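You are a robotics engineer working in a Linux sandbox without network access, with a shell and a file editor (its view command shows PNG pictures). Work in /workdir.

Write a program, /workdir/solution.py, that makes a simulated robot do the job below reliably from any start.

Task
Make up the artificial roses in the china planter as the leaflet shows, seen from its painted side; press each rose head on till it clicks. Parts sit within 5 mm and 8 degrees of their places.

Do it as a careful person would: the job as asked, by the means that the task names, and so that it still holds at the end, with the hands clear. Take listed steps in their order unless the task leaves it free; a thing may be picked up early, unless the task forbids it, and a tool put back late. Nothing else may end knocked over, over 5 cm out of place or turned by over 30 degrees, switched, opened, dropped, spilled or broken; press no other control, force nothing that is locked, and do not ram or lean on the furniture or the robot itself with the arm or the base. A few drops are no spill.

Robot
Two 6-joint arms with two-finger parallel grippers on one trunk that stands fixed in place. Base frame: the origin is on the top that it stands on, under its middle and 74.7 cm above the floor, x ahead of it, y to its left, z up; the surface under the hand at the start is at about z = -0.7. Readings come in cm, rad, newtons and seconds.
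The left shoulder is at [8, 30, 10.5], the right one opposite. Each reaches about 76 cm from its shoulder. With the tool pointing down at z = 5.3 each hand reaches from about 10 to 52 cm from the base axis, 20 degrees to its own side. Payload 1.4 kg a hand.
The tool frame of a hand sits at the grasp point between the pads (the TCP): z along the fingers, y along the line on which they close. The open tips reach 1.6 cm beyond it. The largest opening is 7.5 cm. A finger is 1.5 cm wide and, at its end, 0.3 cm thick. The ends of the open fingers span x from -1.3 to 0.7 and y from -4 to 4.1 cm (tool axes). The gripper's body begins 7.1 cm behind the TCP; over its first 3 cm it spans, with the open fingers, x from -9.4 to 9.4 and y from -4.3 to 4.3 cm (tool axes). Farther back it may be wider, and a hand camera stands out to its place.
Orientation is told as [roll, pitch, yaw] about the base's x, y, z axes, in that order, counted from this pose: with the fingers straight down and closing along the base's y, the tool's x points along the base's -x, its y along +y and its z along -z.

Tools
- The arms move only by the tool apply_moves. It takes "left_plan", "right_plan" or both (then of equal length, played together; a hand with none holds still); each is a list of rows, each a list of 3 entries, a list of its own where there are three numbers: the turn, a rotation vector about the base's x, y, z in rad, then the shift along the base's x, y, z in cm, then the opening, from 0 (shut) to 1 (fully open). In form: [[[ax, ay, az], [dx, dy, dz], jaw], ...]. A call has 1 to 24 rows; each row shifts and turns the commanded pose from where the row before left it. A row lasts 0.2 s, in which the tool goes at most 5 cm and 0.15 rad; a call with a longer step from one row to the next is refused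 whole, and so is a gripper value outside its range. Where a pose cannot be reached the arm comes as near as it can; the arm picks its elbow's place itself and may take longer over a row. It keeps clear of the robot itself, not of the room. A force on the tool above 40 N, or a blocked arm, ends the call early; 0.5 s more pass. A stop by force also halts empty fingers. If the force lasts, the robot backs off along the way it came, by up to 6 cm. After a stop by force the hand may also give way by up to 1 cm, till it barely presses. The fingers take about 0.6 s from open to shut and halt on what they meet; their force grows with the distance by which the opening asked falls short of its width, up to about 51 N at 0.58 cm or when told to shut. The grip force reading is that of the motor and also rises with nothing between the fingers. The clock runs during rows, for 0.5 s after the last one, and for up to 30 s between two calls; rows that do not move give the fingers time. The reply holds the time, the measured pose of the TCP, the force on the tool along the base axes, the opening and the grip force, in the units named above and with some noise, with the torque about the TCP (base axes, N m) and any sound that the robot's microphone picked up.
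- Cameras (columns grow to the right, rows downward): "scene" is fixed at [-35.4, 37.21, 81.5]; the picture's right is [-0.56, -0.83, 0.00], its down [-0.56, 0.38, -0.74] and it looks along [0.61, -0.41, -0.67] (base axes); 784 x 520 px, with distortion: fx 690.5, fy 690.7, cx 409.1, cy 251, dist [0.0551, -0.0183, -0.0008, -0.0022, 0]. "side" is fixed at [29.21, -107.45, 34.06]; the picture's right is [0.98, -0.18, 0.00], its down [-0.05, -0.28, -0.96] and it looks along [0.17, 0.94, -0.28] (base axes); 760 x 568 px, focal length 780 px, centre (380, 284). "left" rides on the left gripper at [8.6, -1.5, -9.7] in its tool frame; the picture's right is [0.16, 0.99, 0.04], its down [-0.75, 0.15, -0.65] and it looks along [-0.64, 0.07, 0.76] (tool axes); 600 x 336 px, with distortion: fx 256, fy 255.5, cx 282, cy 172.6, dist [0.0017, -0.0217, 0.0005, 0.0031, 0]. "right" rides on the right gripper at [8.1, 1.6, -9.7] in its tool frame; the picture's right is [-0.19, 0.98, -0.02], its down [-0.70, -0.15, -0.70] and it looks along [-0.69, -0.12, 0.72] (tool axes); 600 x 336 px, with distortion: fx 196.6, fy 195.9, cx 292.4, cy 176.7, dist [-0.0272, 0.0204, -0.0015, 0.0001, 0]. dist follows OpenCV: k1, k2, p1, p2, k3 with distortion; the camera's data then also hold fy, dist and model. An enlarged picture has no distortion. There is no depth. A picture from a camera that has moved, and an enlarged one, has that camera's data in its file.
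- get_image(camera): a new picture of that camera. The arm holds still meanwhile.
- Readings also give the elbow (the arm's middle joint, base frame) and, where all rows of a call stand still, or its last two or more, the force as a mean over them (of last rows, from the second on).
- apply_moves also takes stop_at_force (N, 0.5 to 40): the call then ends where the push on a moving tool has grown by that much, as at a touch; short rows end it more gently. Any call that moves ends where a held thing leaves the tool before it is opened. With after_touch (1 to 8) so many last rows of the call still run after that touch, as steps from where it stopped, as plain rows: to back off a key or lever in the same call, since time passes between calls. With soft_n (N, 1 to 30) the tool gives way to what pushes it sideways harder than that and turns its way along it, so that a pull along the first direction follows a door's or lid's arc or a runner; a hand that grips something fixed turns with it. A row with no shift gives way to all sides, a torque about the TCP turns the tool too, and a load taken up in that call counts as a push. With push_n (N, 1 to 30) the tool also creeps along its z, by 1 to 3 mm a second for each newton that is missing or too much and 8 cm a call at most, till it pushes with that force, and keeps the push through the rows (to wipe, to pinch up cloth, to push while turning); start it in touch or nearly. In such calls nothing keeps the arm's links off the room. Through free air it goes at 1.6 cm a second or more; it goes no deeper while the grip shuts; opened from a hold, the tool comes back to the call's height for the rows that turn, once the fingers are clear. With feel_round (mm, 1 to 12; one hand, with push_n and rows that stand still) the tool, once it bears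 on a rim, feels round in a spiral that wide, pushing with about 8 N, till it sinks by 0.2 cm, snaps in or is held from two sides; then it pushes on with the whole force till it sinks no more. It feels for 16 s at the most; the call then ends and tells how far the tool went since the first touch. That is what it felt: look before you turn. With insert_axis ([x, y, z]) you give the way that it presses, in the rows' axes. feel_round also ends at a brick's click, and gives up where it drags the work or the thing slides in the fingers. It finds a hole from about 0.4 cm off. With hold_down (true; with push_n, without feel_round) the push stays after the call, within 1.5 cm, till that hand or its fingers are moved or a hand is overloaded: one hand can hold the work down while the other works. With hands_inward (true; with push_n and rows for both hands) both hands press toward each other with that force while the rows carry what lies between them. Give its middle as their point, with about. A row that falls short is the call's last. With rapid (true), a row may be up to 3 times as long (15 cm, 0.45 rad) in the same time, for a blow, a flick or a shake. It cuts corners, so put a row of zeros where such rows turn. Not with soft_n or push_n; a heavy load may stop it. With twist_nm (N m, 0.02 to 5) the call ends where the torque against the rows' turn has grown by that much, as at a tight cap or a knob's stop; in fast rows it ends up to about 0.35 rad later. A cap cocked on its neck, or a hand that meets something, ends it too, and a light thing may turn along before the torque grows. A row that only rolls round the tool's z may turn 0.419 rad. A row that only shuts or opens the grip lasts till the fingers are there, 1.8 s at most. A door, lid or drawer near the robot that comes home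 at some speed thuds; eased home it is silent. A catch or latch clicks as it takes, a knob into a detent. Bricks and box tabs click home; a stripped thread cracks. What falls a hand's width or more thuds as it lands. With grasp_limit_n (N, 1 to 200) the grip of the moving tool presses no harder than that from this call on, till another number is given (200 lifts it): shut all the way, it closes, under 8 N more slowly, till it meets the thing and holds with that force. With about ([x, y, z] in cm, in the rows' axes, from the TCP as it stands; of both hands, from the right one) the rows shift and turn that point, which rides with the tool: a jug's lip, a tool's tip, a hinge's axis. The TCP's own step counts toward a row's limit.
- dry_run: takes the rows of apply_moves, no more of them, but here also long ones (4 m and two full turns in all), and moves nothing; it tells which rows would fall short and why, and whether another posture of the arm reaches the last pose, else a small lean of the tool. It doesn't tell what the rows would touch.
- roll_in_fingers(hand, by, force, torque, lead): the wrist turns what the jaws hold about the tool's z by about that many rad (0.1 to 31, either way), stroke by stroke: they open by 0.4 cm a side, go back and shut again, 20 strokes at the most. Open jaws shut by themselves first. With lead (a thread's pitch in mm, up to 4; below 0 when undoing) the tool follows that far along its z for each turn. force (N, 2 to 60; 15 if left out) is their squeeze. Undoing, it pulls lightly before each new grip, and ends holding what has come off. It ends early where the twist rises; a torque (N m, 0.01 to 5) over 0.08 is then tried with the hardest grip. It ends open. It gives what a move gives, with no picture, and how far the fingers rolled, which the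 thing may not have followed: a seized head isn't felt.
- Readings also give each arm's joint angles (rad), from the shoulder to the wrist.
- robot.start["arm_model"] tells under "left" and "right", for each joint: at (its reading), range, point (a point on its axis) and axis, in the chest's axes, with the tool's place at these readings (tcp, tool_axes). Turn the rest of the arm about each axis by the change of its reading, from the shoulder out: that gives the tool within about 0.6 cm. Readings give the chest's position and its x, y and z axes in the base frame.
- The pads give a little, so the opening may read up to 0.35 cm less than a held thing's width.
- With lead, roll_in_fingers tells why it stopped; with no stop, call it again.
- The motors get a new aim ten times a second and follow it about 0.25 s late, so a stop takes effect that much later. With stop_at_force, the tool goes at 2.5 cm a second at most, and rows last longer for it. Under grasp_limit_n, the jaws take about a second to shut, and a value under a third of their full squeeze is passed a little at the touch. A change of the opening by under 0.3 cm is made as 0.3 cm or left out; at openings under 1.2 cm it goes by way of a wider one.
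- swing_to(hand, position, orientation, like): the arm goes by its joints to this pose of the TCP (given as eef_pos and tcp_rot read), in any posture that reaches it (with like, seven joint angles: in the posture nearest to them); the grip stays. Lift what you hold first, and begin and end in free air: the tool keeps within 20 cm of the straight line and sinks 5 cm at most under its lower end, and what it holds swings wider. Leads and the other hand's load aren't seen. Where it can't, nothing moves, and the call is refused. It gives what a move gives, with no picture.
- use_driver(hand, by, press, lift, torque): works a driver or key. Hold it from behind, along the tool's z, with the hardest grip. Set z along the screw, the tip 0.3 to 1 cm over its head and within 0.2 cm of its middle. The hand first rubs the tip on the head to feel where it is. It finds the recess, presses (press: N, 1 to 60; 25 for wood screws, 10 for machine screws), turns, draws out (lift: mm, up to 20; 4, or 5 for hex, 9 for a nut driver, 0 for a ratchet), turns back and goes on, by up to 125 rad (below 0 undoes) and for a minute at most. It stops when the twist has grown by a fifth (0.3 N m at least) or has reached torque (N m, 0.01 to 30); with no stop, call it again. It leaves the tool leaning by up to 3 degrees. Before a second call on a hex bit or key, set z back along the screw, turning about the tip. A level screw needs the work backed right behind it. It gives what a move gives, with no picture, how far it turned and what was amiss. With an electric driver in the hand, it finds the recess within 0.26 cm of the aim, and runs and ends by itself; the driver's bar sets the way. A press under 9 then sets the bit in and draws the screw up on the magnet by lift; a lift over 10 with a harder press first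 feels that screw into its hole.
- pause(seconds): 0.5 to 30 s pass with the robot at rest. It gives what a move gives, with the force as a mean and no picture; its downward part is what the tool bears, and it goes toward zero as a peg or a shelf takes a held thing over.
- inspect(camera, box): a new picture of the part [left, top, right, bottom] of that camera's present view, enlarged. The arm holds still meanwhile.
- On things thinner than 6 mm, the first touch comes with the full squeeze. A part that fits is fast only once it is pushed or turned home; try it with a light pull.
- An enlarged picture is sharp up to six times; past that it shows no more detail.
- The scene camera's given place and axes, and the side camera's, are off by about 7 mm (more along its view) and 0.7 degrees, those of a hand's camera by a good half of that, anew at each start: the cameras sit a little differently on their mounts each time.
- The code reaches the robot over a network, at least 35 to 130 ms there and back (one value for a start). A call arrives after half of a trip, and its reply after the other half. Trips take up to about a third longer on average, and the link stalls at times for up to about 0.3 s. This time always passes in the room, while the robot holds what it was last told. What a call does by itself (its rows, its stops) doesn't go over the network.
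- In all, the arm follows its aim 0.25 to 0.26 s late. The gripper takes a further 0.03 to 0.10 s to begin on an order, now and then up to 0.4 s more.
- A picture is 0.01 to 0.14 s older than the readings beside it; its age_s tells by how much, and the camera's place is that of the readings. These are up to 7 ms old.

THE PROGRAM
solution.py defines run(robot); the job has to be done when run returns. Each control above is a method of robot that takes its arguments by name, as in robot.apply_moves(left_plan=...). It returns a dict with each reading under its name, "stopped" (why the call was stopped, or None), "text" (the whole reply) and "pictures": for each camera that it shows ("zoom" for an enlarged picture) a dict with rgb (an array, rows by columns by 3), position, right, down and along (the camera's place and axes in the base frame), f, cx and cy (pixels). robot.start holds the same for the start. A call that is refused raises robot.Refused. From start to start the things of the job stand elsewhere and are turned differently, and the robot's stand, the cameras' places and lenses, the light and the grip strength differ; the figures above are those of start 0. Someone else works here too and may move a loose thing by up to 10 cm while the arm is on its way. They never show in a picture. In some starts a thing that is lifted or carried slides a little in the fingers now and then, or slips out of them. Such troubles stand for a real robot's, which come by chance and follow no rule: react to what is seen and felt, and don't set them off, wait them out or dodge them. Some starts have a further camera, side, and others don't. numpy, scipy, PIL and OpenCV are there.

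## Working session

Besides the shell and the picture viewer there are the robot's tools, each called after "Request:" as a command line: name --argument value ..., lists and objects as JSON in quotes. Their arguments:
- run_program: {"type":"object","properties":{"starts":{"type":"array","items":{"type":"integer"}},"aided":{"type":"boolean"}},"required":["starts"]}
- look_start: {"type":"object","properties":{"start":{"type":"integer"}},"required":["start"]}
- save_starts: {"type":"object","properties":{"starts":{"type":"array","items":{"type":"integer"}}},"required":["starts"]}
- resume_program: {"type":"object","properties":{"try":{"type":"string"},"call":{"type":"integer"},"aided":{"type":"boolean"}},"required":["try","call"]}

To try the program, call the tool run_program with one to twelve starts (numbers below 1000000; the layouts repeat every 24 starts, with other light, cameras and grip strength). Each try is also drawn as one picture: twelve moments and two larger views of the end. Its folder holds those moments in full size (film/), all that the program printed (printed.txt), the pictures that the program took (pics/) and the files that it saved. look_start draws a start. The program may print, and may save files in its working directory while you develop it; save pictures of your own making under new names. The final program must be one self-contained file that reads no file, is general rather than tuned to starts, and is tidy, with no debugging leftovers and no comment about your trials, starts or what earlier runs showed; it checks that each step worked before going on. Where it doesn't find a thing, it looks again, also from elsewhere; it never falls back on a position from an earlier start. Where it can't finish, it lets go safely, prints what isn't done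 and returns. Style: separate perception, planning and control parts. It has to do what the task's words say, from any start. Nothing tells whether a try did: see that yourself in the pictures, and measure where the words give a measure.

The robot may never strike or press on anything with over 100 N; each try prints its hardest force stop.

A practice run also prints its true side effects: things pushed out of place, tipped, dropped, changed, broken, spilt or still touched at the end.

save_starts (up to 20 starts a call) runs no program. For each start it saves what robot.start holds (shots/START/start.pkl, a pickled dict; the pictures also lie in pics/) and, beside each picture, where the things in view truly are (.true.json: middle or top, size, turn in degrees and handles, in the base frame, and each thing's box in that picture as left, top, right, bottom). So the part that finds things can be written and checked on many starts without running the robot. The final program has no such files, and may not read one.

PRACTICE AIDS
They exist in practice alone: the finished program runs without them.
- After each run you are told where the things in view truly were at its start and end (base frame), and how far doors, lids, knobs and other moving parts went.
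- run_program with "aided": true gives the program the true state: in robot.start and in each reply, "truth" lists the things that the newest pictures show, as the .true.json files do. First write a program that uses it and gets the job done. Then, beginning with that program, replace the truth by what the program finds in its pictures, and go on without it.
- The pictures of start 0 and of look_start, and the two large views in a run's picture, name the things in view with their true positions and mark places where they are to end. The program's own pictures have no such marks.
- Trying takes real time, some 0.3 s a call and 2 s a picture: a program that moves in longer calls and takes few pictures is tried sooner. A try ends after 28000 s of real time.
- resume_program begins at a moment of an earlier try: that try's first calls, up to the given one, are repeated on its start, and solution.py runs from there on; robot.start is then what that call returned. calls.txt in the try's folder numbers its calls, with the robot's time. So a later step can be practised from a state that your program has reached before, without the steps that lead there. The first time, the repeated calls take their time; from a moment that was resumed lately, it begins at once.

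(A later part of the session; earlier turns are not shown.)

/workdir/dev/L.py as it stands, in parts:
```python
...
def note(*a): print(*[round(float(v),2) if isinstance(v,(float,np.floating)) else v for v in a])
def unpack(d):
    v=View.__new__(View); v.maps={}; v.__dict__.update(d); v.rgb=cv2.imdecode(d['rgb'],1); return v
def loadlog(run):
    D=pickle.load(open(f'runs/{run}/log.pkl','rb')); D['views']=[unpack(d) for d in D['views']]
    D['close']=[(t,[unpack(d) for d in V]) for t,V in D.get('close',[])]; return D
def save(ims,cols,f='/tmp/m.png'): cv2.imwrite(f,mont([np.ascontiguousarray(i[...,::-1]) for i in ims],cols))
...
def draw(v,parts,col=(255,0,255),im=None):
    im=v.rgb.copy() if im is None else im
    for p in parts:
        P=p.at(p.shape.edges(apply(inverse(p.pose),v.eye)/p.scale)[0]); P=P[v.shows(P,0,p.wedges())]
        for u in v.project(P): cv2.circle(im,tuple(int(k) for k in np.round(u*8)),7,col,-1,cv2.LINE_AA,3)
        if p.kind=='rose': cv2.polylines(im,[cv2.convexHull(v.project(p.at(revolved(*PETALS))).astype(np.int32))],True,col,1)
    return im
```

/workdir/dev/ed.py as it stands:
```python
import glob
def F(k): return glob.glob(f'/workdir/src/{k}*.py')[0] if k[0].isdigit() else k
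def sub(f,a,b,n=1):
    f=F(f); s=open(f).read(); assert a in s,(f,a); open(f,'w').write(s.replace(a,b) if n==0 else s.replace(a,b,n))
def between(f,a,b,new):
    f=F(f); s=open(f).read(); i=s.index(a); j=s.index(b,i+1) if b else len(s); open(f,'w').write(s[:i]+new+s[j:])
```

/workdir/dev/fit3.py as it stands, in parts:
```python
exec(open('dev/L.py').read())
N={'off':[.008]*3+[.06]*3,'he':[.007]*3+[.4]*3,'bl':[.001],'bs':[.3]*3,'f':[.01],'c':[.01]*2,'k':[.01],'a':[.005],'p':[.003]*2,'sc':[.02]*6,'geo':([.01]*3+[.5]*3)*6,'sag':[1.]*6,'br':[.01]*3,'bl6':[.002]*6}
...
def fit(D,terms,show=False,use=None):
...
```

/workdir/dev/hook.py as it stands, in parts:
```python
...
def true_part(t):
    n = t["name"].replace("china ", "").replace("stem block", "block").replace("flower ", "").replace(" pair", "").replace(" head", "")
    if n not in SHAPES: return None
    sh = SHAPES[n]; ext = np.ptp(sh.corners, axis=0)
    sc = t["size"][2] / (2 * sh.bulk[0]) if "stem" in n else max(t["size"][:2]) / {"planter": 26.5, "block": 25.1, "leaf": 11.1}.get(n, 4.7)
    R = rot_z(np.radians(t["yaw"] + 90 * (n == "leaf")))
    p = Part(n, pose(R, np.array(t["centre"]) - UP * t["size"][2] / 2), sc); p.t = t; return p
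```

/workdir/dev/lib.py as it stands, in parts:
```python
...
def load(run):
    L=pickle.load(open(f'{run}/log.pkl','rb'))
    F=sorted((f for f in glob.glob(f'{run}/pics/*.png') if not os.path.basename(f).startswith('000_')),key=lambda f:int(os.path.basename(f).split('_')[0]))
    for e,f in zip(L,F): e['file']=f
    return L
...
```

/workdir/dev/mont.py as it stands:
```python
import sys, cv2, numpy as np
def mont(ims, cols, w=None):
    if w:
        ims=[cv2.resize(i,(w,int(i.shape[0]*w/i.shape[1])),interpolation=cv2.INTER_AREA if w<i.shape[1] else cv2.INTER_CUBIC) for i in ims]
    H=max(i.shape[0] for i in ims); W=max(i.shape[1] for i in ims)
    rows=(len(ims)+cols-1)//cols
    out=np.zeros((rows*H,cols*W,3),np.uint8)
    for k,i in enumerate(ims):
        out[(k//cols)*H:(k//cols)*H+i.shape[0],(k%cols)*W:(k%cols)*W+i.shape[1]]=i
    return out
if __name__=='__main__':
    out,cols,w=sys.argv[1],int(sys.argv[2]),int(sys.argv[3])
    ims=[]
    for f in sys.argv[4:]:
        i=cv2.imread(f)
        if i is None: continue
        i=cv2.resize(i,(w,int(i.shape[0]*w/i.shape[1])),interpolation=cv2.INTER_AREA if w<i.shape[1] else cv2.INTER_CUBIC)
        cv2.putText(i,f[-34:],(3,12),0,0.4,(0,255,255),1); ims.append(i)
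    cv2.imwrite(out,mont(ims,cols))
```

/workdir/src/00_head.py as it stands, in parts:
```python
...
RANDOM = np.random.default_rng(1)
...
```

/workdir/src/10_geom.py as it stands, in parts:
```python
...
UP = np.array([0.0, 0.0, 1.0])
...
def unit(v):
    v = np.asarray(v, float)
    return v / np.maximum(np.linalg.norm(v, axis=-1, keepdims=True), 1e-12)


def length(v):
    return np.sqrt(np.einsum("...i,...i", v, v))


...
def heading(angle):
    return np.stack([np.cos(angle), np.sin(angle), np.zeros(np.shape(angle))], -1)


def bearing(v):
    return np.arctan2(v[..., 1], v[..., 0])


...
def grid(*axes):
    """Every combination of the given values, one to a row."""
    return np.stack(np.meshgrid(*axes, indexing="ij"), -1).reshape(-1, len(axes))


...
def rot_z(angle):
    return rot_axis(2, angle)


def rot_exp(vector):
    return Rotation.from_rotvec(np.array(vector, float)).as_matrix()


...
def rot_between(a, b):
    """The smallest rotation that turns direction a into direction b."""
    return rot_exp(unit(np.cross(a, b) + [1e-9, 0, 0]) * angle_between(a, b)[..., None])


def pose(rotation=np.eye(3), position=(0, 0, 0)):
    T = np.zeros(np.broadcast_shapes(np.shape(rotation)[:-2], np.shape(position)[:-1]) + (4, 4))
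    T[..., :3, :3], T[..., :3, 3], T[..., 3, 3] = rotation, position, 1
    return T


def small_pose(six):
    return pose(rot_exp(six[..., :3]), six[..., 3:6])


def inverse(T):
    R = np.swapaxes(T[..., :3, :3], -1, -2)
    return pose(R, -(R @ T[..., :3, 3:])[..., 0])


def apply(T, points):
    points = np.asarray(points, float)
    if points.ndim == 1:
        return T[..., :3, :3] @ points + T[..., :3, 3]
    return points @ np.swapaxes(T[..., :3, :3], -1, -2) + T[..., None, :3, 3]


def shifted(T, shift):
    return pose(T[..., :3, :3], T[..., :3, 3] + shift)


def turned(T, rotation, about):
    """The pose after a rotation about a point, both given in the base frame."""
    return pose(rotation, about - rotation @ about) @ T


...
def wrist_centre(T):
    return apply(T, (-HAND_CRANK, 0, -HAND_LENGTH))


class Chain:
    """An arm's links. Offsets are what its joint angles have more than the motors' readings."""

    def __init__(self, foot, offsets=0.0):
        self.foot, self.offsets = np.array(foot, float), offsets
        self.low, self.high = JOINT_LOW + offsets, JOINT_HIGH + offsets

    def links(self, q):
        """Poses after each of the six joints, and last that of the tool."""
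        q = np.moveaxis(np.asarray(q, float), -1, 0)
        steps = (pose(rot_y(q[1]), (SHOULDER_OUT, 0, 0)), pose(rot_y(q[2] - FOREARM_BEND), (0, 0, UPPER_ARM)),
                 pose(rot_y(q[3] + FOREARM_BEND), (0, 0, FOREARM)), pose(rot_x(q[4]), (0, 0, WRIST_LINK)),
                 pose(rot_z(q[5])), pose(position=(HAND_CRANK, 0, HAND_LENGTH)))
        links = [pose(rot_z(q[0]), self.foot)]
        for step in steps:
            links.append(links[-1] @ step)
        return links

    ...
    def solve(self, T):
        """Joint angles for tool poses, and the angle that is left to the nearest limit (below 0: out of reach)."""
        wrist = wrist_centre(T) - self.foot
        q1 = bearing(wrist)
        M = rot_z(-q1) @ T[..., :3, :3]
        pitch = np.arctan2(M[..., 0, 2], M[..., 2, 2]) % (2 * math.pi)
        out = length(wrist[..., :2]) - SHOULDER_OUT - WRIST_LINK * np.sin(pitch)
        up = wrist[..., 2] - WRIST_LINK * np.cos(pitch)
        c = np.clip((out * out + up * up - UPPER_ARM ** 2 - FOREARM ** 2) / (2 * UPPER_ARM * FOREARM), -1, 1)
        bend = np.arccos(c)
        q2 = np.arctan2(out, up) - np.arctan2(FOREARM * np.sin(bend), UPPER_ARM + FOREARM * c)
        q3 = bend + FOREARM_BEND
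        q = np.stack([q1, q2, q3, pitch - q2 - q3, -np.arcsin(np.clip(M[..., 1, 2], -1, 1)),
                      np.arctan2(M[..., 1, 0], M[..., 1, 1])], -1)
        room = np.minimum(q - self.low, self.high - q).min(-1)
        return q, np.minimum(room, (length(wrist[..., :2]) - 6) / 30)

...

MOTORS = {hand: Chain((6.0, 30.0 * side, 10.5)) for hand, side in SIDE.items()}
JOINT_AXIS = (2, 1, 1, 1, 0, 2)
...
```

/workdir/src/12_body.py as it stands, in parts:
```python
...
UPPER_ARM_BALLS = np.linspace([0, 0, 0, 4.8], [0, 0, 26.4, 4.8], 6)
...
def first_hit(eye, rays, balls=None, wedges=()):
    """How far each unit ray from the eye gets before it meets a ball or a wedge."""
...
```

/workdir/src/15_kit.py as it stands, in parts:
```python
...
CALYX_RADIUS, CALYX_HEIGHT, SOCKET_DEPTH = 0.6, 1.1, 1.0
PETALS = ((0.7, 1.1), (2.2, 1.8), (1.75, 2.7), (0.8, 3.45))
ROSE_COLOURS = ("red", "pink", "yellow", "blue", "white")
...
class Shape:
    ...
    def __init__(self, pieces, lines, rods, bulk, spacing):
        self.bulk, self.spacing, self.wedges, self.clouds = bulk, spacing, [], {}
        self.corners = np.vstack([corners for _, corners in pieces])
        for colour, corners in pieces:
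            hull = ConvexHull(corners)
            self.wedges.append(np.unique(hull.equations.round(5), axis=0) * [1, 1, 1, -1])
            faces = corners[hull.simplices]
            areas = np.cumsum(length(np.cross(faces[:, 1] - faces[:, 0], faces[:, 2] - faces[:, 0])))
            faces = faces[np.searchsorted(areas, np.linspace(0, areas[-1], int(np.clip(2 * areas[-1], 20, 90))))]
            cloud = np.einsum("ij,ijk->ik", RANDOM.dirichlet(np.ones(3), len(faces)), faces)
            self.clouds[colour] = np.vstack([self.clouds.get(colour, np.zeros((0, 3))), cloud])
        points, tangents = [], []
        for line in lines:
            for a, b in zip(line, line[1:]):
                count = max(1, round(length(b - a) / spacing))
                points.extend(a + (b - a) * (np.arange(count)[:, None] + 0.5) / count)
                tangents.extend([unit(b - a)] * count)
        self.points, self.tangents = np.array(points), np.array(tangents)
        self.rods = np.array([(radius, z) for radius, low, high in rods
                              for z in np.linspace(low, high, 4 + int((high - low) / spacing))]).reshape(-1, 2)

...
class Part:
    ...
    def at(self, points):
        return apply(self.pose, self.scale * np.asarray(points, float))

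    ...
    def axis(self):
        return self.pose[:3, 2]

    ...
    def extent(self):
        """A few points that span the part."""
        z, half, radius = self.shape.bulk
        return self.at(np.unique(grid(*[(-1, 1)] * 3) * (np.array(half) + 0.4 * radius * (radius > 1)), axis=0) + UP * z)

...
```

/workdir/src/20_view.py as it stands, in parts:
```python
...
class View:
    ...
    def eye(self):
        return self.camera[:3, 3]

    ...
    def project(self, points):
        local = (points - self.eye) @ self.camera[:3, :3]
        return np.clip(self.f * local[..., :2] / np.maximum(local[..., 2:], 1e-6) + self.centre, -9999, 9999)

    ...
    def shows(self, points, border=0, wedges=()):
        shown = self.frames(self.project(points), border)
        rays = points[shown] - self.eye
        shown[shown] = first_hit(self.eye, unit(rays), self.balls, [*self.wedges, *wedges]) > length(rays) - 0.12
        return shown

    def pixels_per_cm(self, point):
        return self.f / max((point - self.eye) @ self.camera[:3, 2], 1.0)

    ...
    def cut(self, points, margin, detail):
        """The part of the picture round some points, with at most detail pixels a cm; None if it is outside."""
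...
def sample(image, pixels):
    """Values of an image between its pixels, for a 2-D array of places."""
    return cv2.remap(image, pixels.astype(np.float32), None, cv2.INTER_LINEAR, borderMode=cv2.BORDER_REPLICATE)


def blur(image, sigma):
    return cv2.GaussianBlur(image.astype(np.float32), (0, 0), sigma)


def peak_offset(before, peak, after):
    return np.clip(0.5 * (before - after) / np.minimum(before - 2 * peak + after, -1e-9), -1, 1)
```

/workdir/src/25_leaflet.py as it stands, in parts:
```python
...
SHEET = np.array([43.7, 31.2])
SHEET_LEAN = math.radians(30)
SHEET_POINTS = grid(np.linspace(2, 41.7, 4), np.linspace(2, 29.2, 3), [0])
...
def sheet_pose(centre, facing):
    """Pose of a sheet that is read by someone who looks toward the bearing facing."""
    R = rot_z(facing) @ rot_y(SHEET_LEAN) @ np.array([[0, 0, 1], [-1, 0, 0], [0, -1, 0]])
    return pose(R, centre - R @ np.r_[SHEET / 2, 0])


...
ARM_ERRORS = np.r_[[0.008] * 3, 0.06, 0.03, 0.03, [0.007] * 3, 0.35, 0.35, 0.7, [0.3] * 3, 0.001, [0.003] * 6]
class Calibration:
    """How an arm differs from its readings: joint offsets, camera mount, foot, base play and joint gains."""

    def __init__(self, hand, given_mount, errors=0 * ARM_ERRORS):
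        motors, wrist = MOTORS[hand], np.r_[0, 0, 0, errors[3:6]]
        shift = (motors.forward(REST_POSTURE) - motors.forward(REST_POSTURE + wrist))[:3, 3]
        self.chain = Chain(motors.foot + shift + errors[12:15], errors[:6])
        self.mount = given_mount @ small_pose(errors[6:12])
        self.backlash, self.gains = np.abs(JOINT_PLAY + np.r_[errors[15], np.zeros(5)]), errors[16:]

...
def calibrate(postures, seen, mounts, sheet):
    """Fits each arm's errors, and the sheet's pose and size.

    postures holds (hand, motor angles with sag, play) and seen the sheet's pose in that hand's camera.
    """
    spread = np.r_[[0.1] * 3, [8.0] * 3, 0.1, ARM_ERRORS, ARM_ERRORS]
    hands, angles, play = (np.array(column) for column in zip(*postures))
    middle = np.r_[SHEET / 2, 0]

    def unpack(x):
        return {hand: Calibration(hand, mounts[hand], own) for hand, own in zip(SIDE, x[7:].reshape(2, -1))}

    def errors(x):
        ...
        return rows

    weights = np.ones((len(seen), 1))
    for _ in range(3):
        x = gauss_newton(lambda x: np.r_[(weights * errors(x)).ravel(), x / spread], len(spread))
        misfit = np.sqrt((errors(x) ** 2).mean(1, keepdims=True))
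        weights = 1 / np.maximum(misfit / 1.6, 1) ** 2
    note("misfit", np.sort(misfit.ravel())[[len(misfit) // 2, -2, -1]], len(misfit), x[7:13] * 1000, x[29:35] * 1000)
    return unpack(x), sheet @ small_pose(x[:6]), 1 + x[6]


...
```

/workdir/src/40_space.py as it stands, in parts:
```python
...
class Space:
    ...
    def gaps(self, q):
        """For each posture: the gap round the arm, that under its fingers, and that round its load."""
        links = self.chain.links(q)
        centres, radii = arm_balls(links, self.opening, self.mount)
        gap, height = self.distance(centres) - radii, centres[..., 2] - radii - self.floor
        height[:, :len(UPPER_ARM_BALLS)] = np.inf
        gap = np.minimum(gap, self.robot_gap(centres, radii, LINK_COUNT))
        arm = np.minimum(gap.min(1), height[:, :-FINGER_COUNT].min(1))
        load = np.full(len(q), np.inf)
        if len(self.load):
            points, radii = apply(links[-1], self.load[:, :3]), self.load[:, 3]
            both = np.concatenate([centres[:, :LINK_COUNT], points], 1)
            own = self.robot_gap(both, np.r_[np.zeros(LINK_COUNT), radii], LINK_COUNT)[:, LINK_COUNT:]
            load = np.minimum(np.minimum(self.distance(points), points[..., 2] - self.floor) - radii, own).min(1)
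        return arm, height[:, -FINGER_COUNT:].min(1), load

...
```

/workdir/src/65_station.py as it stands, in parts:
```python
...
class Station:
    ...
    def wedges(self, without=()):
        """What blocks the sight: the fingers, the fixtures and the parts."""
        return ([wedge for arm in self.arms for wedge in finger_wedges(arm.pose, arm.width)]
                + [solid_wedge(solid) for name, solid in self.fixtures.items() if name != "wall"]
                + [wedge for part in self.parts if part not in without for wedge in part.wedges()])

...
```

View /tmp/m.png

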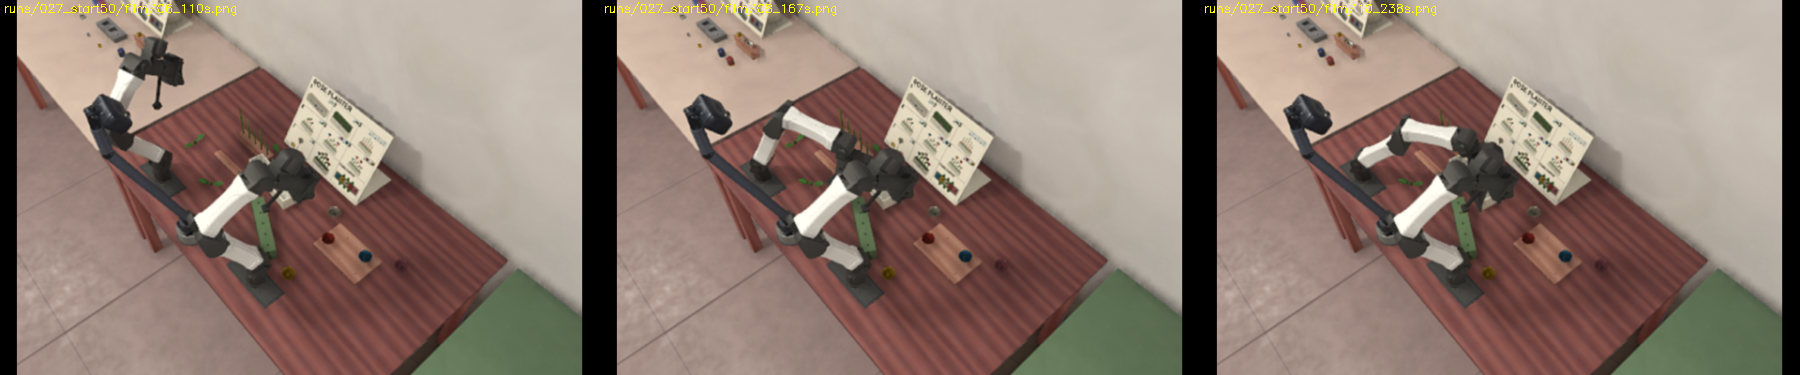

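```bash
cd /workdir && cat > src/30_colour.py <<'E'


# ---- Colours ----

def ramp(value, low, high):
    return np.clip((value - low) / (high - low), 0, 1)


def tones(rgb, white):
    """Log ratios of red and of blue to green, and log brightness, all against the white of paper."""
    level = np.log(rgb.astype(np.float32) / np.float32(white) + 0.02)
    return np.stack([level[..., 0] - level[..., 1], level[..., 2] - level[..., 1], level.max(-1)], -1)


def paper_white(flat):
    return np.median(flat.reshape(-1, 3), axis=0)


class Palette:
    """Tells the kit's colours from those of this table in this light."""

    BINS = np.array([60, 80, 28])

    def __init__(self, whites, views):
        self.whites, seen = whites, []
        cells = grid(np.arange(8, 58, 0.7), np.arange(-62, 42, 0.7), [0.5])
        for view in views:
            pixels = view.project(cells[view.shows(cells)])
            if len(pixels):
                seen.append(tones(sample(view.rgb, pixels[None])[0], whites[view.hand]))
        seen = np.vstack(seen)
        self.table = np.median(seen[seen[:, 0] > 0.1, :2], axis=0)
        share = np.bincount(self.bins(seen), minlength=self.BINS.prod()).reshape(self.BINS) / len(seen)
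        self.rare = np.float32(1 / (1 + (ndimage.gaussian_filter(share, 0.6) / 1.5e-4) ** 2)).ravel()

    def bins(self, tone):
        index = np.clip((tone + [1.0, 3.0, 3.5]) / [0.05, 0.05, 0.15], 0, self.BINS - 1).astype(int)
        return index @ [self.BINS[1] * self.BINS[2], self.BINS[2], 1]

    def mask(self, view, colour):
        """How surely each pixel has the colour, from 0 to 1. Red and pink count as one."""
        tone = tones(blur(view.rgb, 0.7), self.whites[view.hand])
        red, blue, light = np.moveaxis(tone, -1, 0)
        if colour == "green":
            return ramp(-red, 0.02, 0.13) * ramp(-blue, 0.03, 0.17)
        if colour == "blue":
            return ramp(-red, 0.15, 0.35) * ramp(blue, -0.1, 0.1)
        if colour == "paint":
            return ramp(blue - red, 0.2, 0.5)
        if colour == "yellow":
            hue = ramp(-blue, 0.5, 0.75) * ramp(red, 0.0, 0.12) * ramp(-blue - 1.2 * red, 0.0, 0.2)
            return hue * self.rare[self.bins(tone)]
        if colour in ("red", "pink"):
            return ramp(red, 0.25, 0.42) * ramp(blue + red, 0.1, 0.35) * self.rare[self.bins(tone)]
        warmth = np.float32(tone[..., :2] @ self.table / (self.table @ self.table))
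        pale = ramp(-np.hypot(red - 0.04, blue + 0.05), -0.27, -0.17) * ramp(-warmth, -0.68, -0.45)
        return pale * (ramp(light, -2.1, -1.6) if colour == "white" else ramp(light, -1.3, -0.8))
E
cat > src/32_fit.py <<'E'


# ---- Fitting the parts' shapes to pictures ----

def doubt(shift, height=None, tilt=0.0, turn=0.0, scale=0.0):
    """How far a part may be from where it is believed to be: turns about x, y, z, shifts, and scale."""
    return np.array([tilt, tilt, turn, shift, shift, shift if height is None else height, scale]) + 1e-4


def displace(part, change, pivot):
    part.pose = turned(part.pose, rot_exp(change[:3]), pivot)
    part.pose = shifted(part.pose, change[3:6] + change[6] * (part.foot - pivot))
    part.scale *= 1 + change[6]


def near_sight(wedges, eye, part, margin):
    """Those wedges that may stand between the eye and a part."""
    line = np.linspace(part.middle, eye, 30)
    reach = length(part.extent() - part.middle).max() + margin + 1.5
    return [planes for planes in wedges if (line @ planes[:, :3].T - planes[:, 3]).max(1).min() < reach]


class Patch:
    """The piece of one view that shows one part, with its edges and colours worked out."""

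    def __init__(self, view, part, palette, wedges):
        self.view, self.part, self.wedges = view, part, wedges
        self.detail = view.pixels_per_cm(part.middle)
        level = blur(np.log(view.rgb.astype(np.float32) + 14), 1.1)
        self.slope = [cv2.Sobel(level, cv2.CV_32F, *order, scale=0.125) for order in ((1, 0), (0, 1))]
        xx, yy, xy = ((self.slope[i] * self.slope[j]).sum(2) for i, j in ((0, 0), (1, 1), (0, 1)))
        strongest = cv2.dilate(xx + yy, np.ones((5, 5), np.uint8)) + 0.022 ** 2
        masks = [palette.mask(view, colour) for colour in part.shape.clouds]
        self.maps = np.dstack([(xx - yy) / strongest, 2 * xy / strongest, masks[0], masks[-1]])

    def edges(self):
        """The part's edge points that this view should show, and their normals in the picture."""
        part, view = self.part, self.view
        points, tangents = part.shape.edges(apply(inverse(part.pose), view.eye) / part.scale)
        points, ahead = part.at(points), part.at(points + 0.01 * tangents)
        shown = view.shows(points, 3, self.wedges + part.wedges())
        return points[shown], unit(view.project(ahead[shown]) - view.project(points[shown]))[:, ::-1] * [1, -1]

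    def outline(self, corners, width):
        """Pairs of points just inside and just outside the outline of one of the part's pieces."""
        view, corners = self.view, self.part.at(corners)
        loop = corners[cv2.convexHull(np.float32(view.project(corners)), returnPoints=False)[:, 0]]
        loop = np.vstack([loop, loop[0]])
        steps = np.diff(loop, axis=0)
        along = np.r_[0, np.cumsum(length(steps))]
        marks = np.linspace(0, along[-1], 2 + int(along[-1] / (1.5 * self.part.shape.spacing)))[:-1]
        side = np.clip(np.searchsorted(along, marks, "right") - 1, 0, len(steps) - 1)
        points = loop[side] + unit(steps)[side] * (marks - along[side])[:, None]
        out = width * unit(np.cross(steps[side], points - view.eye))
        free = np.isinf(first_hit(view.eye, unit(points + out - view.eye), None, self.part.wedges()))
        free &= view.shows(points, 0, self.wedges) & view.shows(points + out, 0, self.wedges)
        return (points - 0.6 * out)[free], (points + 0.6 * out)[free]

    def clouds(self):
        clouds = [self.part.at(cloud) for cloud in self.part.shape.clouds.values()]
        return [cloud[self.view.shows(cloud, 0, self.wedges + self.part.wedges())] for cloud in clouds]

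    def probes(self, width):
        """Points and their weights on the maps; a part that is where it is thought to be scores high."""
        points, normals = self.edges()
        twice, gain = 2 * bearing(normals), math.hypot(1, width * self.detail) / (len(points) + 12)
        probes = [np.c_[points, gain * np.cos(twice), gain * np.sin(twice), np.zeros((len(points), 2))]]
        colours, regions = list(self.part.shape.clouds), [(cloud, k, 0.3) for k, cloud in enumerate(self.clouds())]
        for colour, corners in self.part.shape.pieces:
            inside, outside = self.outline(corners, width + 0.12)
            regions += [(inside, colours.index(colour), 1.0), (outside, colours.index(colour), -1.0)]
        total = 10 + sum(len(points) * max(weight, 0) for points, _, weight in regions)
        for points, channel, weight in regions:
            probes.append(np.c_[points, np.tile(np.eye(4)[2 + channel] * 2 * weight / total, (len(points), 1))])
        probes = np.float32(np.vstack(probes))
        return probes[:, :3], probes[:, 3:]

    def cover(self):
        """How much of the part should show here, and how much of that has its colour."""
        cloud = self.clouds()[-1]
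        if not len(cloud):
            return 0.0, 0.0
        cloud = cloud + 0.2 * (self.part.middle - cloud) * (self.part.kind == "rose")
        count = len(list(self.part.shape.clouds.values())[-1]) / 2
        return len(cloud) / count, sample(self.maps[..., 3], self.view.project(cloud)[None]).sum() / count

    def edge_strength(self, pixels, normals, offsets):
        """How sharply the colour changes across the model's edges, at some offsets from them."""
        places = pixels[:, None] + offsets[:, None] * normals[:, None]
        dx, dy = (sample(slope, places) for slope in self.slope)
        nx, ny = normals.T[:, :, None, None]
        return np.maximum(length(dx * nx + dy * ny) - 1.5 * length(dy * nx - dx * ny), 0)

    def match(self, shift, window):
        """Finds the part's edges in the picture, all moved alike by up to window cm from shift pixels.

        Gives the model's points, their normals, where each was found, and how well.
        """
        points, normals = self.edges()
        if len(points) < 5:
            return np.zeros((0, 3)), np.zeros((0, 2)), np.zeros((0, 2)), np.zeros(0)
        pixels = self.view.project(points) + shift
        slack, window = max(1.2, (0.03 + 0.08 * self.part.shape.spacing) * self.detail), window * self.detail
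        half = int(1.5 * window + 3 * slack) + 2
        offsets = np.arange(-half, half + 1)
        strength = self.edge_strength(pixels, normals, offsets)
        peaks = (strength >= ndimage.maximum_filter1d(strength, 3)) * strength ** 2 / (strength ** 2 + 0.018 ** 2)
        smooth = ndimage.gaussian_filter1d(peaks, 0.7 * slack)
        moves = grid(*[np.linspace(-window, window, 2 * int(window) + 3)] * 2)
        rows = np.arange(len(points))
        votes = smooth[rows, np.rint(moves @ normals.T).astype(int) + half].sum(1)
        expected = normals @ moves[np.argmax(votes * np.exp(-0.25 * (length(moves) / window) ** 2))]
        worth = peaks * np.exp(-0.5 * ((offsets - expected[:, None]) / (1.5 * slack)) ** 2)
        best = (worth * strength ** 0.3)[:, 1:-1].argmax(1) + 1
        found = offsets[best] + peak_offset(*(strength[rows, best + step] for step in (-1, 0, 1)))
        return points, normals, pixels + found[:, None] * normals, worth[rows, best]


def patches(part, views, palette, wedges, margin, detail):
    cuts = [view.cut(part.extent(), margin + 2.2, detail) for view in views]
    return [cut and Patch(cut, part, palette, near_sight(wedges, cut.eye, part, margin)) for cut in cuts]


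def search_pose(part, seen, spread, pivot=None):
    """Moves a part, within spread, to where the patches bear it out best. Gives the score."""
    pivot = part.middle if pivot is None else pivot
    size = length(part.extent() - pivot).max()
    reach = max(spread[3:6].max(), 0.7 * size * spread[:3].max())
    total, root, score = np.zeros(7), np.diag(spread), 0.0
    for stage, width in enumerate([w for w in (0.7, 0.35, 0.2) if w < 0.6 * reach] + [0.12, 0.1]):
        tests = [(patch.view, blur(patch.maps, width * patch.detail), *patch.probes(width)) for patch in seen]
        mean = np.zeros(7)
        for count in (300 if stage else 1200, 250, 200):
            tries = mean + RANDOM.normal(size=(count, 7)) @ root.T
            turns = rot_exp(tries[:, :3]) * (1 + tries[:, 6, None, None])
            scores = -0.012 * (((total + tries) / spread) ** 2).sum(1)
            for view, maps, points, weights in tests:
                if len(points):
                    moved = apply(pose(turns, pivot + tries[:, 3:6]), points - pivot)
                    scores += sample(maps, view.project(moved)).reshape(count, -1) @ weights.ravel() / len(tests)
            best = tries[np.argsort(-scores)[:20]]
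            mean, score = np.average(best, 0, np.linspace(1, 0, 20) ** 2), scores.max()
            root = np.linalg.cholesky(1.3 * np.cov(best.T) + np.diag(0.04 * spread) ** 2)
        displace(part, mean, pivot)
        total, pivot = total + mean, pivot + mean[3:6]
    return score


def fit_edges(parts, seen, spreads, pivot=None, drift=0.15):
    """Fits parts to their edges. seen holds each part's patches; each view may be off by drift cm as a whole.

    Gives the share of each part's edges found in each view, and the covariance of all parts' changes.
    """
    count = len(seen[0])
    pivots = [part.middle if pivot is None else pivot for part in parts]
    prior = np.r_[np.concatenate(spreads), np.full(2 * count, drift)] ** -2.0
    total, first = np.zeros(len(prior)), 7 * len(parts)
    for window in (0.22, 0.08, 0.03):
        rows, misses, weights, noise, owners = [], [], [], [], []
        for (i, j), patch in np.ndenumerate(np.array(seen, object)):
            if patch is None:
                continue
            view, drifts = patch.view, slice(first + 2 * j, first + 2 * j + 2)
            detail = view.pixels_per_cm(pivots[0])
            points, normals, found, worth = patch.match(total[drifts] * detail, window)
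            local = apply(inverse(view.camera), points)
            pull = np.c_[normals, -(normals * local[:, :2]).sum(1) / local[:, 2]] * view.f / local[:, 2:]
            pull, lever = pull @ view.camera[:3, :3].T / detail, points - pivots[i]
            rows.append(np.zeros((len(points), len(prior))))
            rows[-1][:, 7 * i:7 * i + 7] = np.c_[np.cross(lever, pull), pull, (lever * pull).sum(1)]
            rows[-1][:, drifts] = normals
            misses.append((((found - view.project(points)) / detail - total[drifts]) * normals).sum(1))
            weights.append(worth)
            noise += [0.02 + 0.06 * parts[i].shape.spacing + 0.4 / detail] * len(points)
            owners += [i * count + j] * len(points)
        if not owners:
            return np.zeros((len(parts), count)), np.diag(1 / prior)
        rows, misses, weights, noise = np.vstack(rows), np.concatenate(misses), np.concatenate(weights), np.array(noise)
        step = np.zeros(len(prior))
        for tolerance in (8, 3, 1.5, 1, 1):
            trust = weights / (1 + ((misses - rows @ step) / (tolerance * noise)) ** 2) / (1.5 * noise) ** 2
            normal = rows.T * trust @ rows + np.diag(prior)
            step = np.linalg.solve(normal, rows.T * trust @ misses - prior * total)
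        for i, part in enumerate(parts):
            displace(part, step[7 * i:7 * i + 7], pivots[i])
            pivots[i] = pivots[i] + step[7 * i + 3:7 * i + 6]
        total += step
    agree = (weights > 0.25) & (np.abs(misses - rows @ step) < 1.5 * noise)
    found, sought = (np.bincount(owners, values, len(parts) * count) for values in (agree, None))
    return (found / (sought + 3)).reshape(len(parts), count), np.linalg.inv(normal)
E
python3 - <<'E'
exec(open('/workdir/dev/ed.py').read())
sub('15','self.bulk, self.spacing, self.wedges, self.clouds = bulk, spacing, [], {}','self.pieces, self.bulk, self.spacing, self.wedges, self.clouds = pieces, bulk, spacing, [], {}')
sub('40','height[:, :len(UPPER_ARM_BALLS)] = np.inf','height[:, :len(UPPER_ARM_BALLS)] = gap[:, :2] = np.inf')
E
cat > dev/close.py <<'E'
exec(open('dev/L.py').read())
runs=sorted(os.path.basename(d) for d in glob.glob('runs/02[67]*'))
def setup(r):
    D=loadlog(r); pal=Palette({h:paper_white(f) for h,f in D['flats'].items()},D['views']); return D,pal
def fitall(r,kinds):
    D,pal=setup(r); parts=[true_part(t) for t,V in D['close']]; out=[]
    for p,(t,V) in zip(parts,D['close']):
        if not V or p.kind not in kinds: continue
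        W=[w for o in parts if o is not p for w in o.wedges()]; m0=p.middle; s0=p.scale; t0=time.time()
        big=p.kind in('planter','block')
        sp={'stem':doubt(.5,.6,.04),'leaf':doubt(.7,.6,.06,.1),'rose':doubt(.7,.6,.02)}.get(p.kind,doubt(.8,.6,.01,.06,.04))
        sc=search_pose(p,[x for x in patches(p,V,pal,W,1.5,8 if big else 12) if x],sp); m1=p.middle
        S=patches(p,V,pal,W,.3,16 if big else 35)
        sup,cov=fit_edges([p],[S],[np.minimum(sp,doubt(.3,.3,.06,.06,.02))]) if p.kind!='rose' else (np.zeros((1,1)),0)
        out.append((p,V,m0,m1,s0,sc,sup[0],np.array([x.cover() for x in S if x]),time.time()-t0,S))
    return out
E
cat > /tmp/a.py <<'E'
exec(open('dev/close.py').read())
O=fitall('026_start45',('planter','block','stem','leaf','rose'))
for p,V,m0,m1,s0,sc,sup,cov,t,S in O: note(p.name,p.middle-m0,p.middle-m1,p.axis[:2]*57,p.scale/s0,sc,sup,cov.sum(0)[1]/cov.sum(0)[0],t)
save([cv2.resize(draw(v,[o[0]]),(320,179),interpolation=cv2.INTER_AREA) for o in O for v in o[1]],6)
E
python3 /tmp/a.py
```

```text
planter [-0.53 -0.06 -0.67] [ 0.09 -0.12 -0.17] [ 0.25 -0.06] 1.0 2.05 [0.98 0.97] 0.88 0.24
block [-0.55  0.04 -0.17] [-0.03  0.07  0.06] [ 1.14 -0.17] 1.0 1.94 [0.97 0.98] 0.95 0.16
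short stem [-0.42 -0.02 -0.86] [ 0.03  0.   -0.03] [1.34 0.1 ] 1.0 2.06 [0.9 0.9] 0.84 0.13
medium stem [-0.31 -0.06 -1.17] [ 0.07 -0.01 -0.11] [ 1.38 -0.23] 1.0 1.91 [0.82 0.82] 0.76 0.15
leaf [-0.68 -0.03 -0.77] [ 0.01  0.   -0.13] [ 0.66 -0.48] 1.0 1.73 [0.77 0.9 ] 0.86 0.13
long stem [-0.24  0.07 -1.08] [0.13 0.07 0.01] [-0.8   0.25] 1.0 2.01 [0.88 0.87] 0.67 0.2
leaf [-0.56 -0.09 -0.92] [ 0.05 -0.04 -0.07] [ 1.3  -1.44] 1.0 1.51 [0.76 0.58] 0.82 0.15
medium stem [-0.49 -0.03 -0.87] [0.05 0.02 0.06] [ 1.   -1.11] 1.0 1.9 [0.87 0.84] 0.75 0.16
leaf [-0.57 -0.06 -0.16] [-0.    0.01 -0.05] [ 1.63 -0.94] 1.0 1.77 [0.85 0.83] 0.92 0.13
short stem [-0.49  0.04 -0.77] [ 0.03 -0.03 -0.  ] [ 1.38 -0.28] 1.0 2.0 [0.91 0.9 ] 0.85 0.12
blue rose [-0.65 -0.33 -0.67] [0. 0. 0.] [0.48 0.01] 1.0 0.87 [0.] 0.99 0.14
pink rose [-0.75 -0.1  -1.07] [0. 0. 0.] [0.13 0.15] 1.0 0.84 [0.] 0.96 0.17
red rose [-0.4  -0.4   0.04] [0. 0. 0.] [0.29 0.42] 1.0 0.77 [0.] 1.0 0.16
white rose [-0.65  0.37 -0.7 ] [0. 0. 0.] [ 0.73 -0.09] 1.0 0.63 [0.] 0.83 0.16
yellow rose [-0.9   0.01 -0.88] [0. 0. 0.] [0.   0.36] 1.0 0.85 [0.] 1.0 0.15
```

View /tmp/m.png

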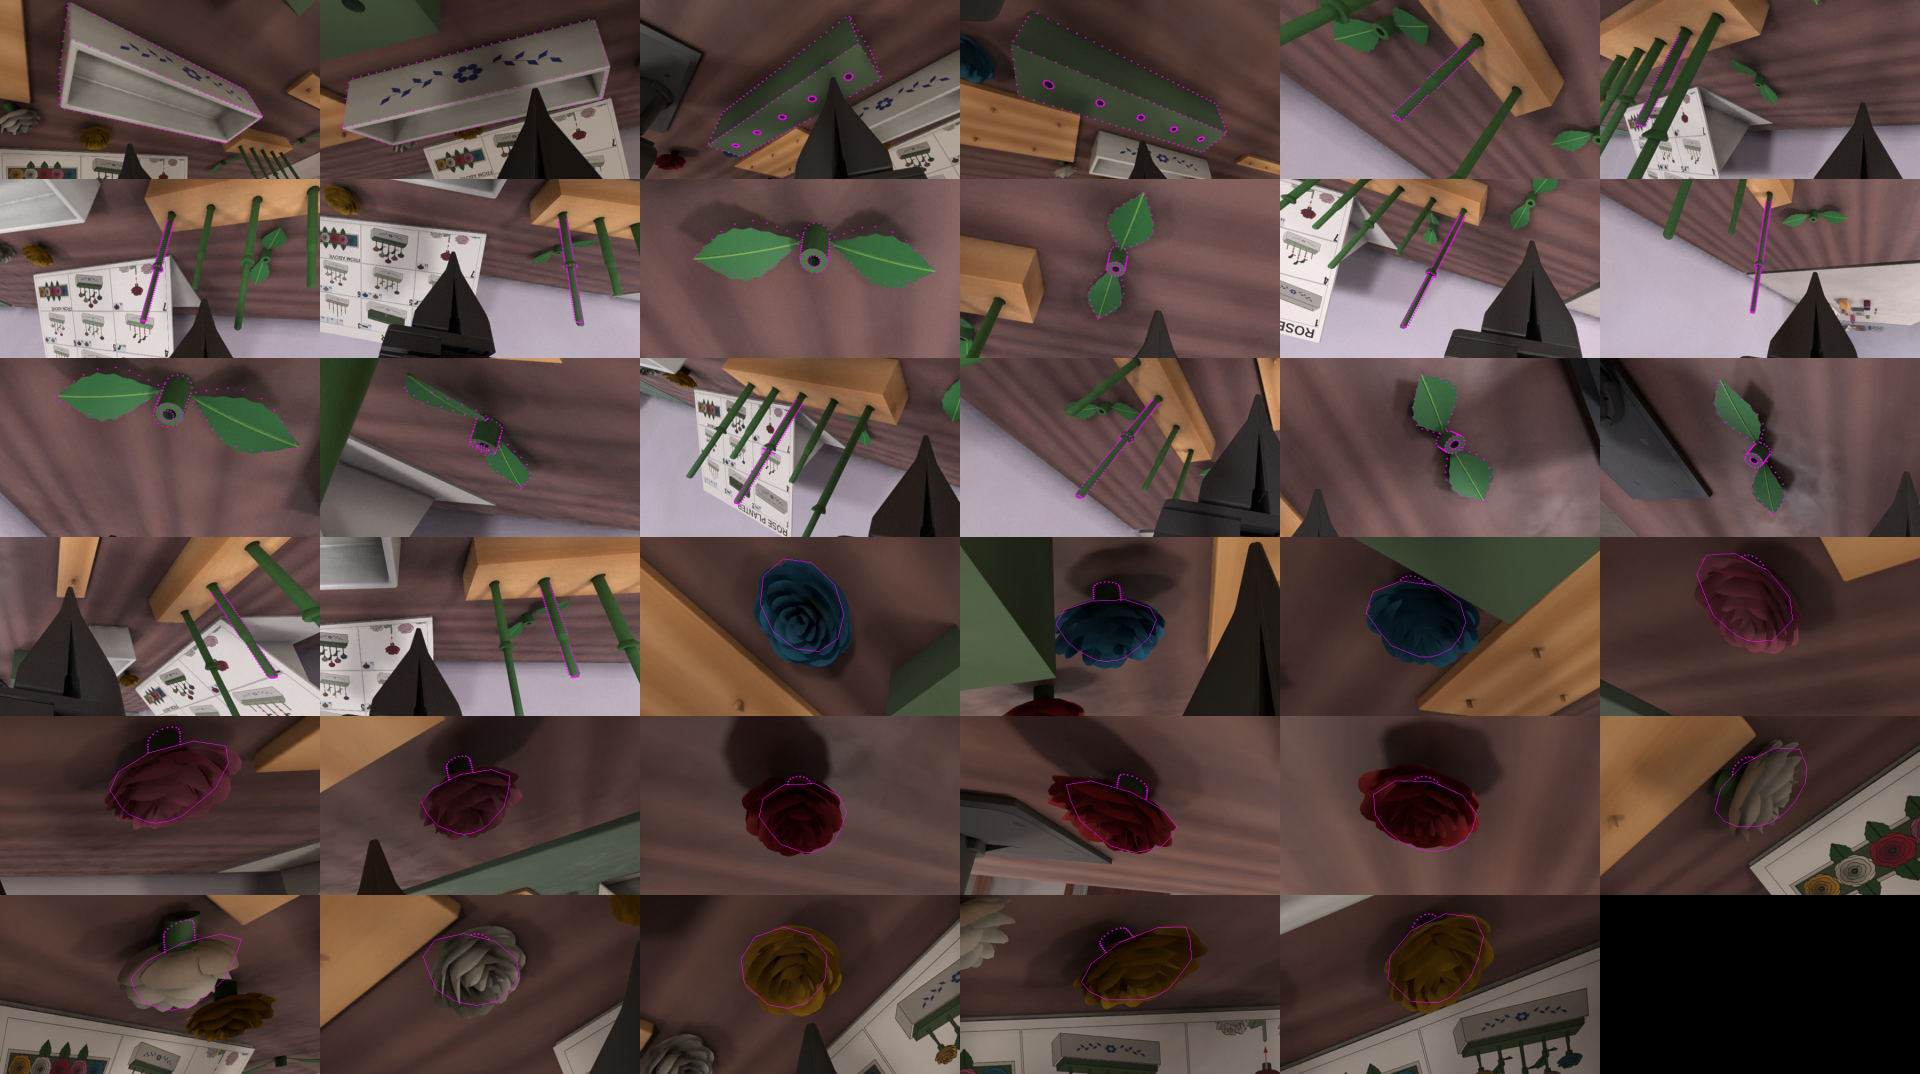

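```bash
cd /workdir && cat > /tmp/a.py <<'E'
exec(open('dev/close.py').read())
for r in runs:
    O=fitall(r,('planter','block','stem','leaf')); D=pickle.load(open(f'runs/{r}/log.pkl','rb'))
    A=np.array([o[2] for o in O]); B=np.array([o[0].middle for o in O])
    R=Rotation.align_vectors(B-B.mean(0),A-A.mean(0))[0]; res=B-B.mean(0)-R.apply(A-A.mean(0)); S=D['sheet'][0]
    S2=R.inv().as_matrix()@S[:3,:3]
    note(r[9:],R.as_rotvec()*1000,(B-A).mean(0),'res',np.abs(res).max(0),'lean',(np.arcsin(-np.array([S[2,2],S2[2,2]]))-SHEET_LEAN)*1000,'roll',np.array([S[2,0],S2[2,0]])*1000,'minsup',min(o[6].min() for o in O),min(o[5] for o in O),[round(float(o[0].scale/o[4]),3) for o in O if o[0].kind in('planter','block')])
E
python3 /tmp/a.py
```

```text
32 [-2.89 22.19 -2.62] [-0.13  0.05 -0.71] res [0.35 0.07 0.15] lean [15.75 -1.23] roll [ 6.08 -8.5 ] minsup 0.57 1.42 [1.002, 0.993]
45 [-0.22 23.92 -0.07] [-0.49 -0.02 -0.74] res [0.11 0.09 0.32] lean [22.42 -1.47] roll [-5.39 -6.6 ] minsup 0.55 1.52 [1.0, 0.995]
48 [-1.48 23.13  0.74] [-0.28  0.01 -0.4 ] res [0.12 0.1  0.17] lean [15.22 -7.76] roll [-7.93 -4.99] minsup 0.78 1.63 [0.997, 0.999]
49 [ 2.78 22.82 -2.72] [-0.24 -0.12 -0.55] res [0.11 0.12 0.57] lean [20.91 -2.  ] roll [1.62 3.63] minsup 0.61 1.65 [1.003, 1.008]
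50 [-0.77 18.65  1.16] [-0.21 -0.03 -0.35] res [0.09 0.1  0.21] lean [14.93 -3.7 ] roll [-0.94 -2.15] minsup 0.75 1.62 [0.998, 0.999]
51 [-6.87 24.33 -8.09] [-0.2   0.13 -0.52] res [0.08 0.17 0.12] lean [18.24 -6.94] roll [-3.75 -6.19] minsup 0.74 1.56 [1.002, 1.002]
53 [-3.09 23.3  -1.2 ] [-0.15  0.02 -0.32] res [0.23 0.19 0.18] lean [ 10.74 -12.46] roll [ -8.92 -12.88] minsup 0.56 1.6 [1.003, 0.999]
57 [-0.39 18.18  0.39] [-0.29 -0.12 -0.38] res [0.39 0.07 0.2 ] lean [11.49 -6.55] roll [ 0.87 -1.42] minsup 0.67 1.53 [1.001, 0.997]
58 [ 2.91 24.23 -2.57] [-0.11 -0.15 -0.37] res [0.1  0.13 0.13] lean [19.15 -5.16] roll [-3.19 -1.  ] minsup 0.65 1.57 [1.003, 0.998]
61 [ 1.64 27.67 -4.26] [-0.16  0.05 -0.26] res [0.11 0.28 0.27] lean [ 13.73 -13.45] roll [-35.21 -30.34] minsup 0.29 0.63 [1.016, 0.992]
62 [-1.38 24.6  -4.99] [-0.17  0.2  -0.41] res [0.09 0.14 0.28] lean [19.65 -4.93] roll [6.75 8.53] minsup 0.72 1.63 [1.009, 1.014]
65 [-1.05 11.93 -8.44] [ 0.17 -0.   -0.65] res [0.5  0.38 0.39] lean [ 9.   -2.81] roll [-0.68 -2.72] minsup 0.21 1.01 [1.002, 1.007]
67 [ 6.16 21.96  3.91] [-0.39  0.03 -0.4 ] res [0.29 0.11 0.14] lean [15.74 -6.53] roll [0.28 5.27] minsup 0.62 1.57 [1.007, 1.008]
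70 [-1.71 14.47  6.38] [-0.17 -0.2  -0.24] res [0.11 0.12 0.17] lean [12.25 -2.18] roll [-8.08 -6.15] minsup 0.76 1.61 [0.991, 0.996]
```

```bash
cd /workdir && cat > /tmp/a.py <<'E'
exec(open('dev/close.py').read())
rows=[]
for r in runs:
    O=fitall(r,('planter','block','stem','leaf','rose'))
    for o in O:
        if len({v.hand for v in o[1]})==1 and (o[6].min()>.5 or o[0].kind=='rose'): rows.append((r,o[0].kind,o[1][0].hand,o[2],o[0].middle-o[2],o[0].axis))
pickle.dump(rows,open('/tmp/rows.pkl','wb'))
keys=sorted({(r[0],r[2]) for r in rows}); 
P=np.array([r[3]-MOTORS[r[2]].foot for r in rows]); E=np.array([r[4] for r in rows]); I=np.array([[k==(r[0],r[2]) for k in keys]+[r[1]=='rose'] for r in rows],float)
for name,X in (('x',P[:,:1]),('r',length(P[:,:2])[:,None]),('x,y,r',np.c_[P[:,:2],length(P[:,:2])])):
    A=np.c_[X,I]; c=np.linalg.lstsq(A,E[:,2],rcond=None)[0]; note(name,c[:X.shape[1]]*1000,(E[:,2]-A@c).std())
exec(open('dev/fit3.py').read())
for s in (5,13,8):
    D=pickle.load(open(f'runs/025_start{s}/log.pkl','rb'))
    for t in ([],['sc'],['br'],['sag']):
        x=fit(D,['off','he','bl','bs']+t)[0]; S=D['sheet']@small_pose(x[:6]); note('   lean',(np.arcsin(-S[2,2])-SHEET_LEAN)*1000)
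E
python3 /tmp/a.py | cut -c1-60
```

```text
x [-20.5] 0.13
r [-15.58] 0.2
x,y,r [-19.08  -1.19  -1.57] 0.13Traceback (most recent call last):
  File "/tmp/a.py", line 16, in <module>
    x=fit(D,['off','he','bl','bs']+t)[0]; S=D['sheet']@small_pose(x[:6]); note('   lean',(np.arcsin(-S[2,2])-SHEET_LEAN)*1000)
      ~~~^^^^^^^^^^^^^^^^^^^^^^^^^^^^
  File "<string>", line 5, in fit
TypeError: sag() takes 1 positional argument but 2 were given
```

```bash
cd /workdir && python3 - <<'E'
exec(open('/workdir/dev/ed.py').read())
sub('10','''    def __init__(self, foot, offsets=0.0):
        self.foot, self.offsets = np.array(foot, float), offsets
''','''    def __init__(self, base, offsets=0.0):
        self.base, self.foot, self.offsets = base, base[:3, 3], offsets
''')
sub('10','links = [pose(rot_z(q[0]), self.foot)]','links = [self.base @ pose(rot_z(q[0]))]')
sub('10','wrist = wrist_centre(T) - self.foot\n','T = inverse(self.base) @ T\n        wrist = wrist_centre(T)\n')
sub('10','Chain((6.0, 30.0 * side, 10.5))','Chain(pose(position=(6.0, 30.0 * side, 10.5)))')
sub('25','errors=0 * ARM_ERRORS):','errors=0 * ARM_ERRORS, level=np.eye(4)):')
sub('25','Chain(motors.foot + shift + errors[12:15], errors[:6])','Chain(level @ shifted(motors.base, shift + errors[12:15]), errors[:6])')
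sub('25','''    def unpack(x):
        return {hand: Calibration(hand, mounts[hand], own) for''','''    def unpack(x, level=np.eye(4)):
        return {hand: Calibration(hand, mounts[hand], own, level) for''')
sub('25','''    return unpack(x), sheet @ small_pose(x[:6]), 1 + x[6]''','''    sheet = sheet @ small_pose(x[:6])
    level = pose(rot_between(sheet[:3, 2], sheet_pose(np.zeros(3), bearing(sheet[:3, 2]))[:3, 2]))
    return unpack(x, level), level @ sheet, 1 + x[6]''')
sub('25','''"""Fits each arm's errors, and the sheet's pose and size.''','''"""Fits each arm's errors and the sheet's pose and size, and levels the frame by the sheet's lean.''')
sub('25','SHEET_LEAN = math.radians(30)','SHEET_LEAN = math.radians(29.7)')
sub('15','PETALS = ((0.7, 1.1), (2.2, 1.8), (1.75, 2.7), (0.8, 3.45))','PETALS = ((1.2, 1.1), (2.4, 1.9), (2.0, 2.9), (1.1, 3.5))')
E
cat > /tmp/a.py <<'E'
exec(open('dev/close.py').read())
RZ=grid(np.arange(0,3,.1),np.arange(0,4.2,.1)); acc=[]; L=[];ims=[]
for r in runs[2:9]:
    D,pal=setup(r)
    for o in fitall(r,('rose','leaf')):
        p=o[0]
        if p.kind=='rose':
            P=p.at((RZ[:,None,:1]*heading(np.arange(24)*np.pi/12)+RZ[:,None,1:]*UP))
            if len(o[1])==3: acc.append(np.min([sample(pal.mask(v,p.name.split()[0]),v.project(P)) for v in o[1]],0).mean(1))
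        else:
            P=p.at(grid(np.arange(.5,6.1,.25),np.arange(-1.8,1.81,.1),np.arange(0,2.6,.1)))
            L.append(np.mean([sample(pal.mask(v,'green'),v.project(P)[None])[0] for v in o[1]],0))
    if len(ims)<1: ims=[f for r2 in runs for f in [pickle.load(open(f'runs/{r2}/log.pkl','rb'))['flats']['right'][270:370,330:524]]]
A=np.mean(acc,0).reshape(30,-1); print('rose r(z)',[(round(z*.1,1),round(float(A[:,z].sum()*.1-.05),2)) for z in range(7,42,2)])
B=np.mean(L,0).reshape(23,37,-1); 
for i in range(0,23,2):
    b=B[i]**3; z=(b.sum(0)**4@np.arange(26)*.1)/(b.sum(0)**4).sum(); print((.5+.25*i,round(float(B[i,:,int(round(z*10))].sum()*.05),2),round(float(z),2)),end='')
save([cv2.resize(i,None,fx=1.5,fy=1.5) for i in ims],5)
E
python3 /tmp/a.py
```

```text
rose r(z) [(0.7, 0.74), (0.9, 1.06), (1.1, 1.34), (1.3, 1.58), (1.5, 1.81), (1.7, 2.02), (1.9, 2.17), (2.1, 2.23), (2.3, 2.21), (2.5, 2.16), (2.7, 2.07), (2.9, 1.93), (3.1, 1.75), (3.3, 1.5), (3.5, 1.15), (3.7, 0.7), (3.9, 0.23), (4.1, 0.05)]
(0.5, 0.83, 0.92)(1.0, 0.53, 0.73)(1.5, 0.61, 0.77)(2.0, 0.94, 0.98)(2.5, 1.17, 1.16)(3.0, 1.33, 1.29)(3.5, 1.41, 1.38)(4.0, 1.26, 1.44)(4.5, 1.01, 1.44)(5.0, 0.68, 1.42)(5.5, 0.69, 0.5)(6.0, 0.57, 0.21)
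```

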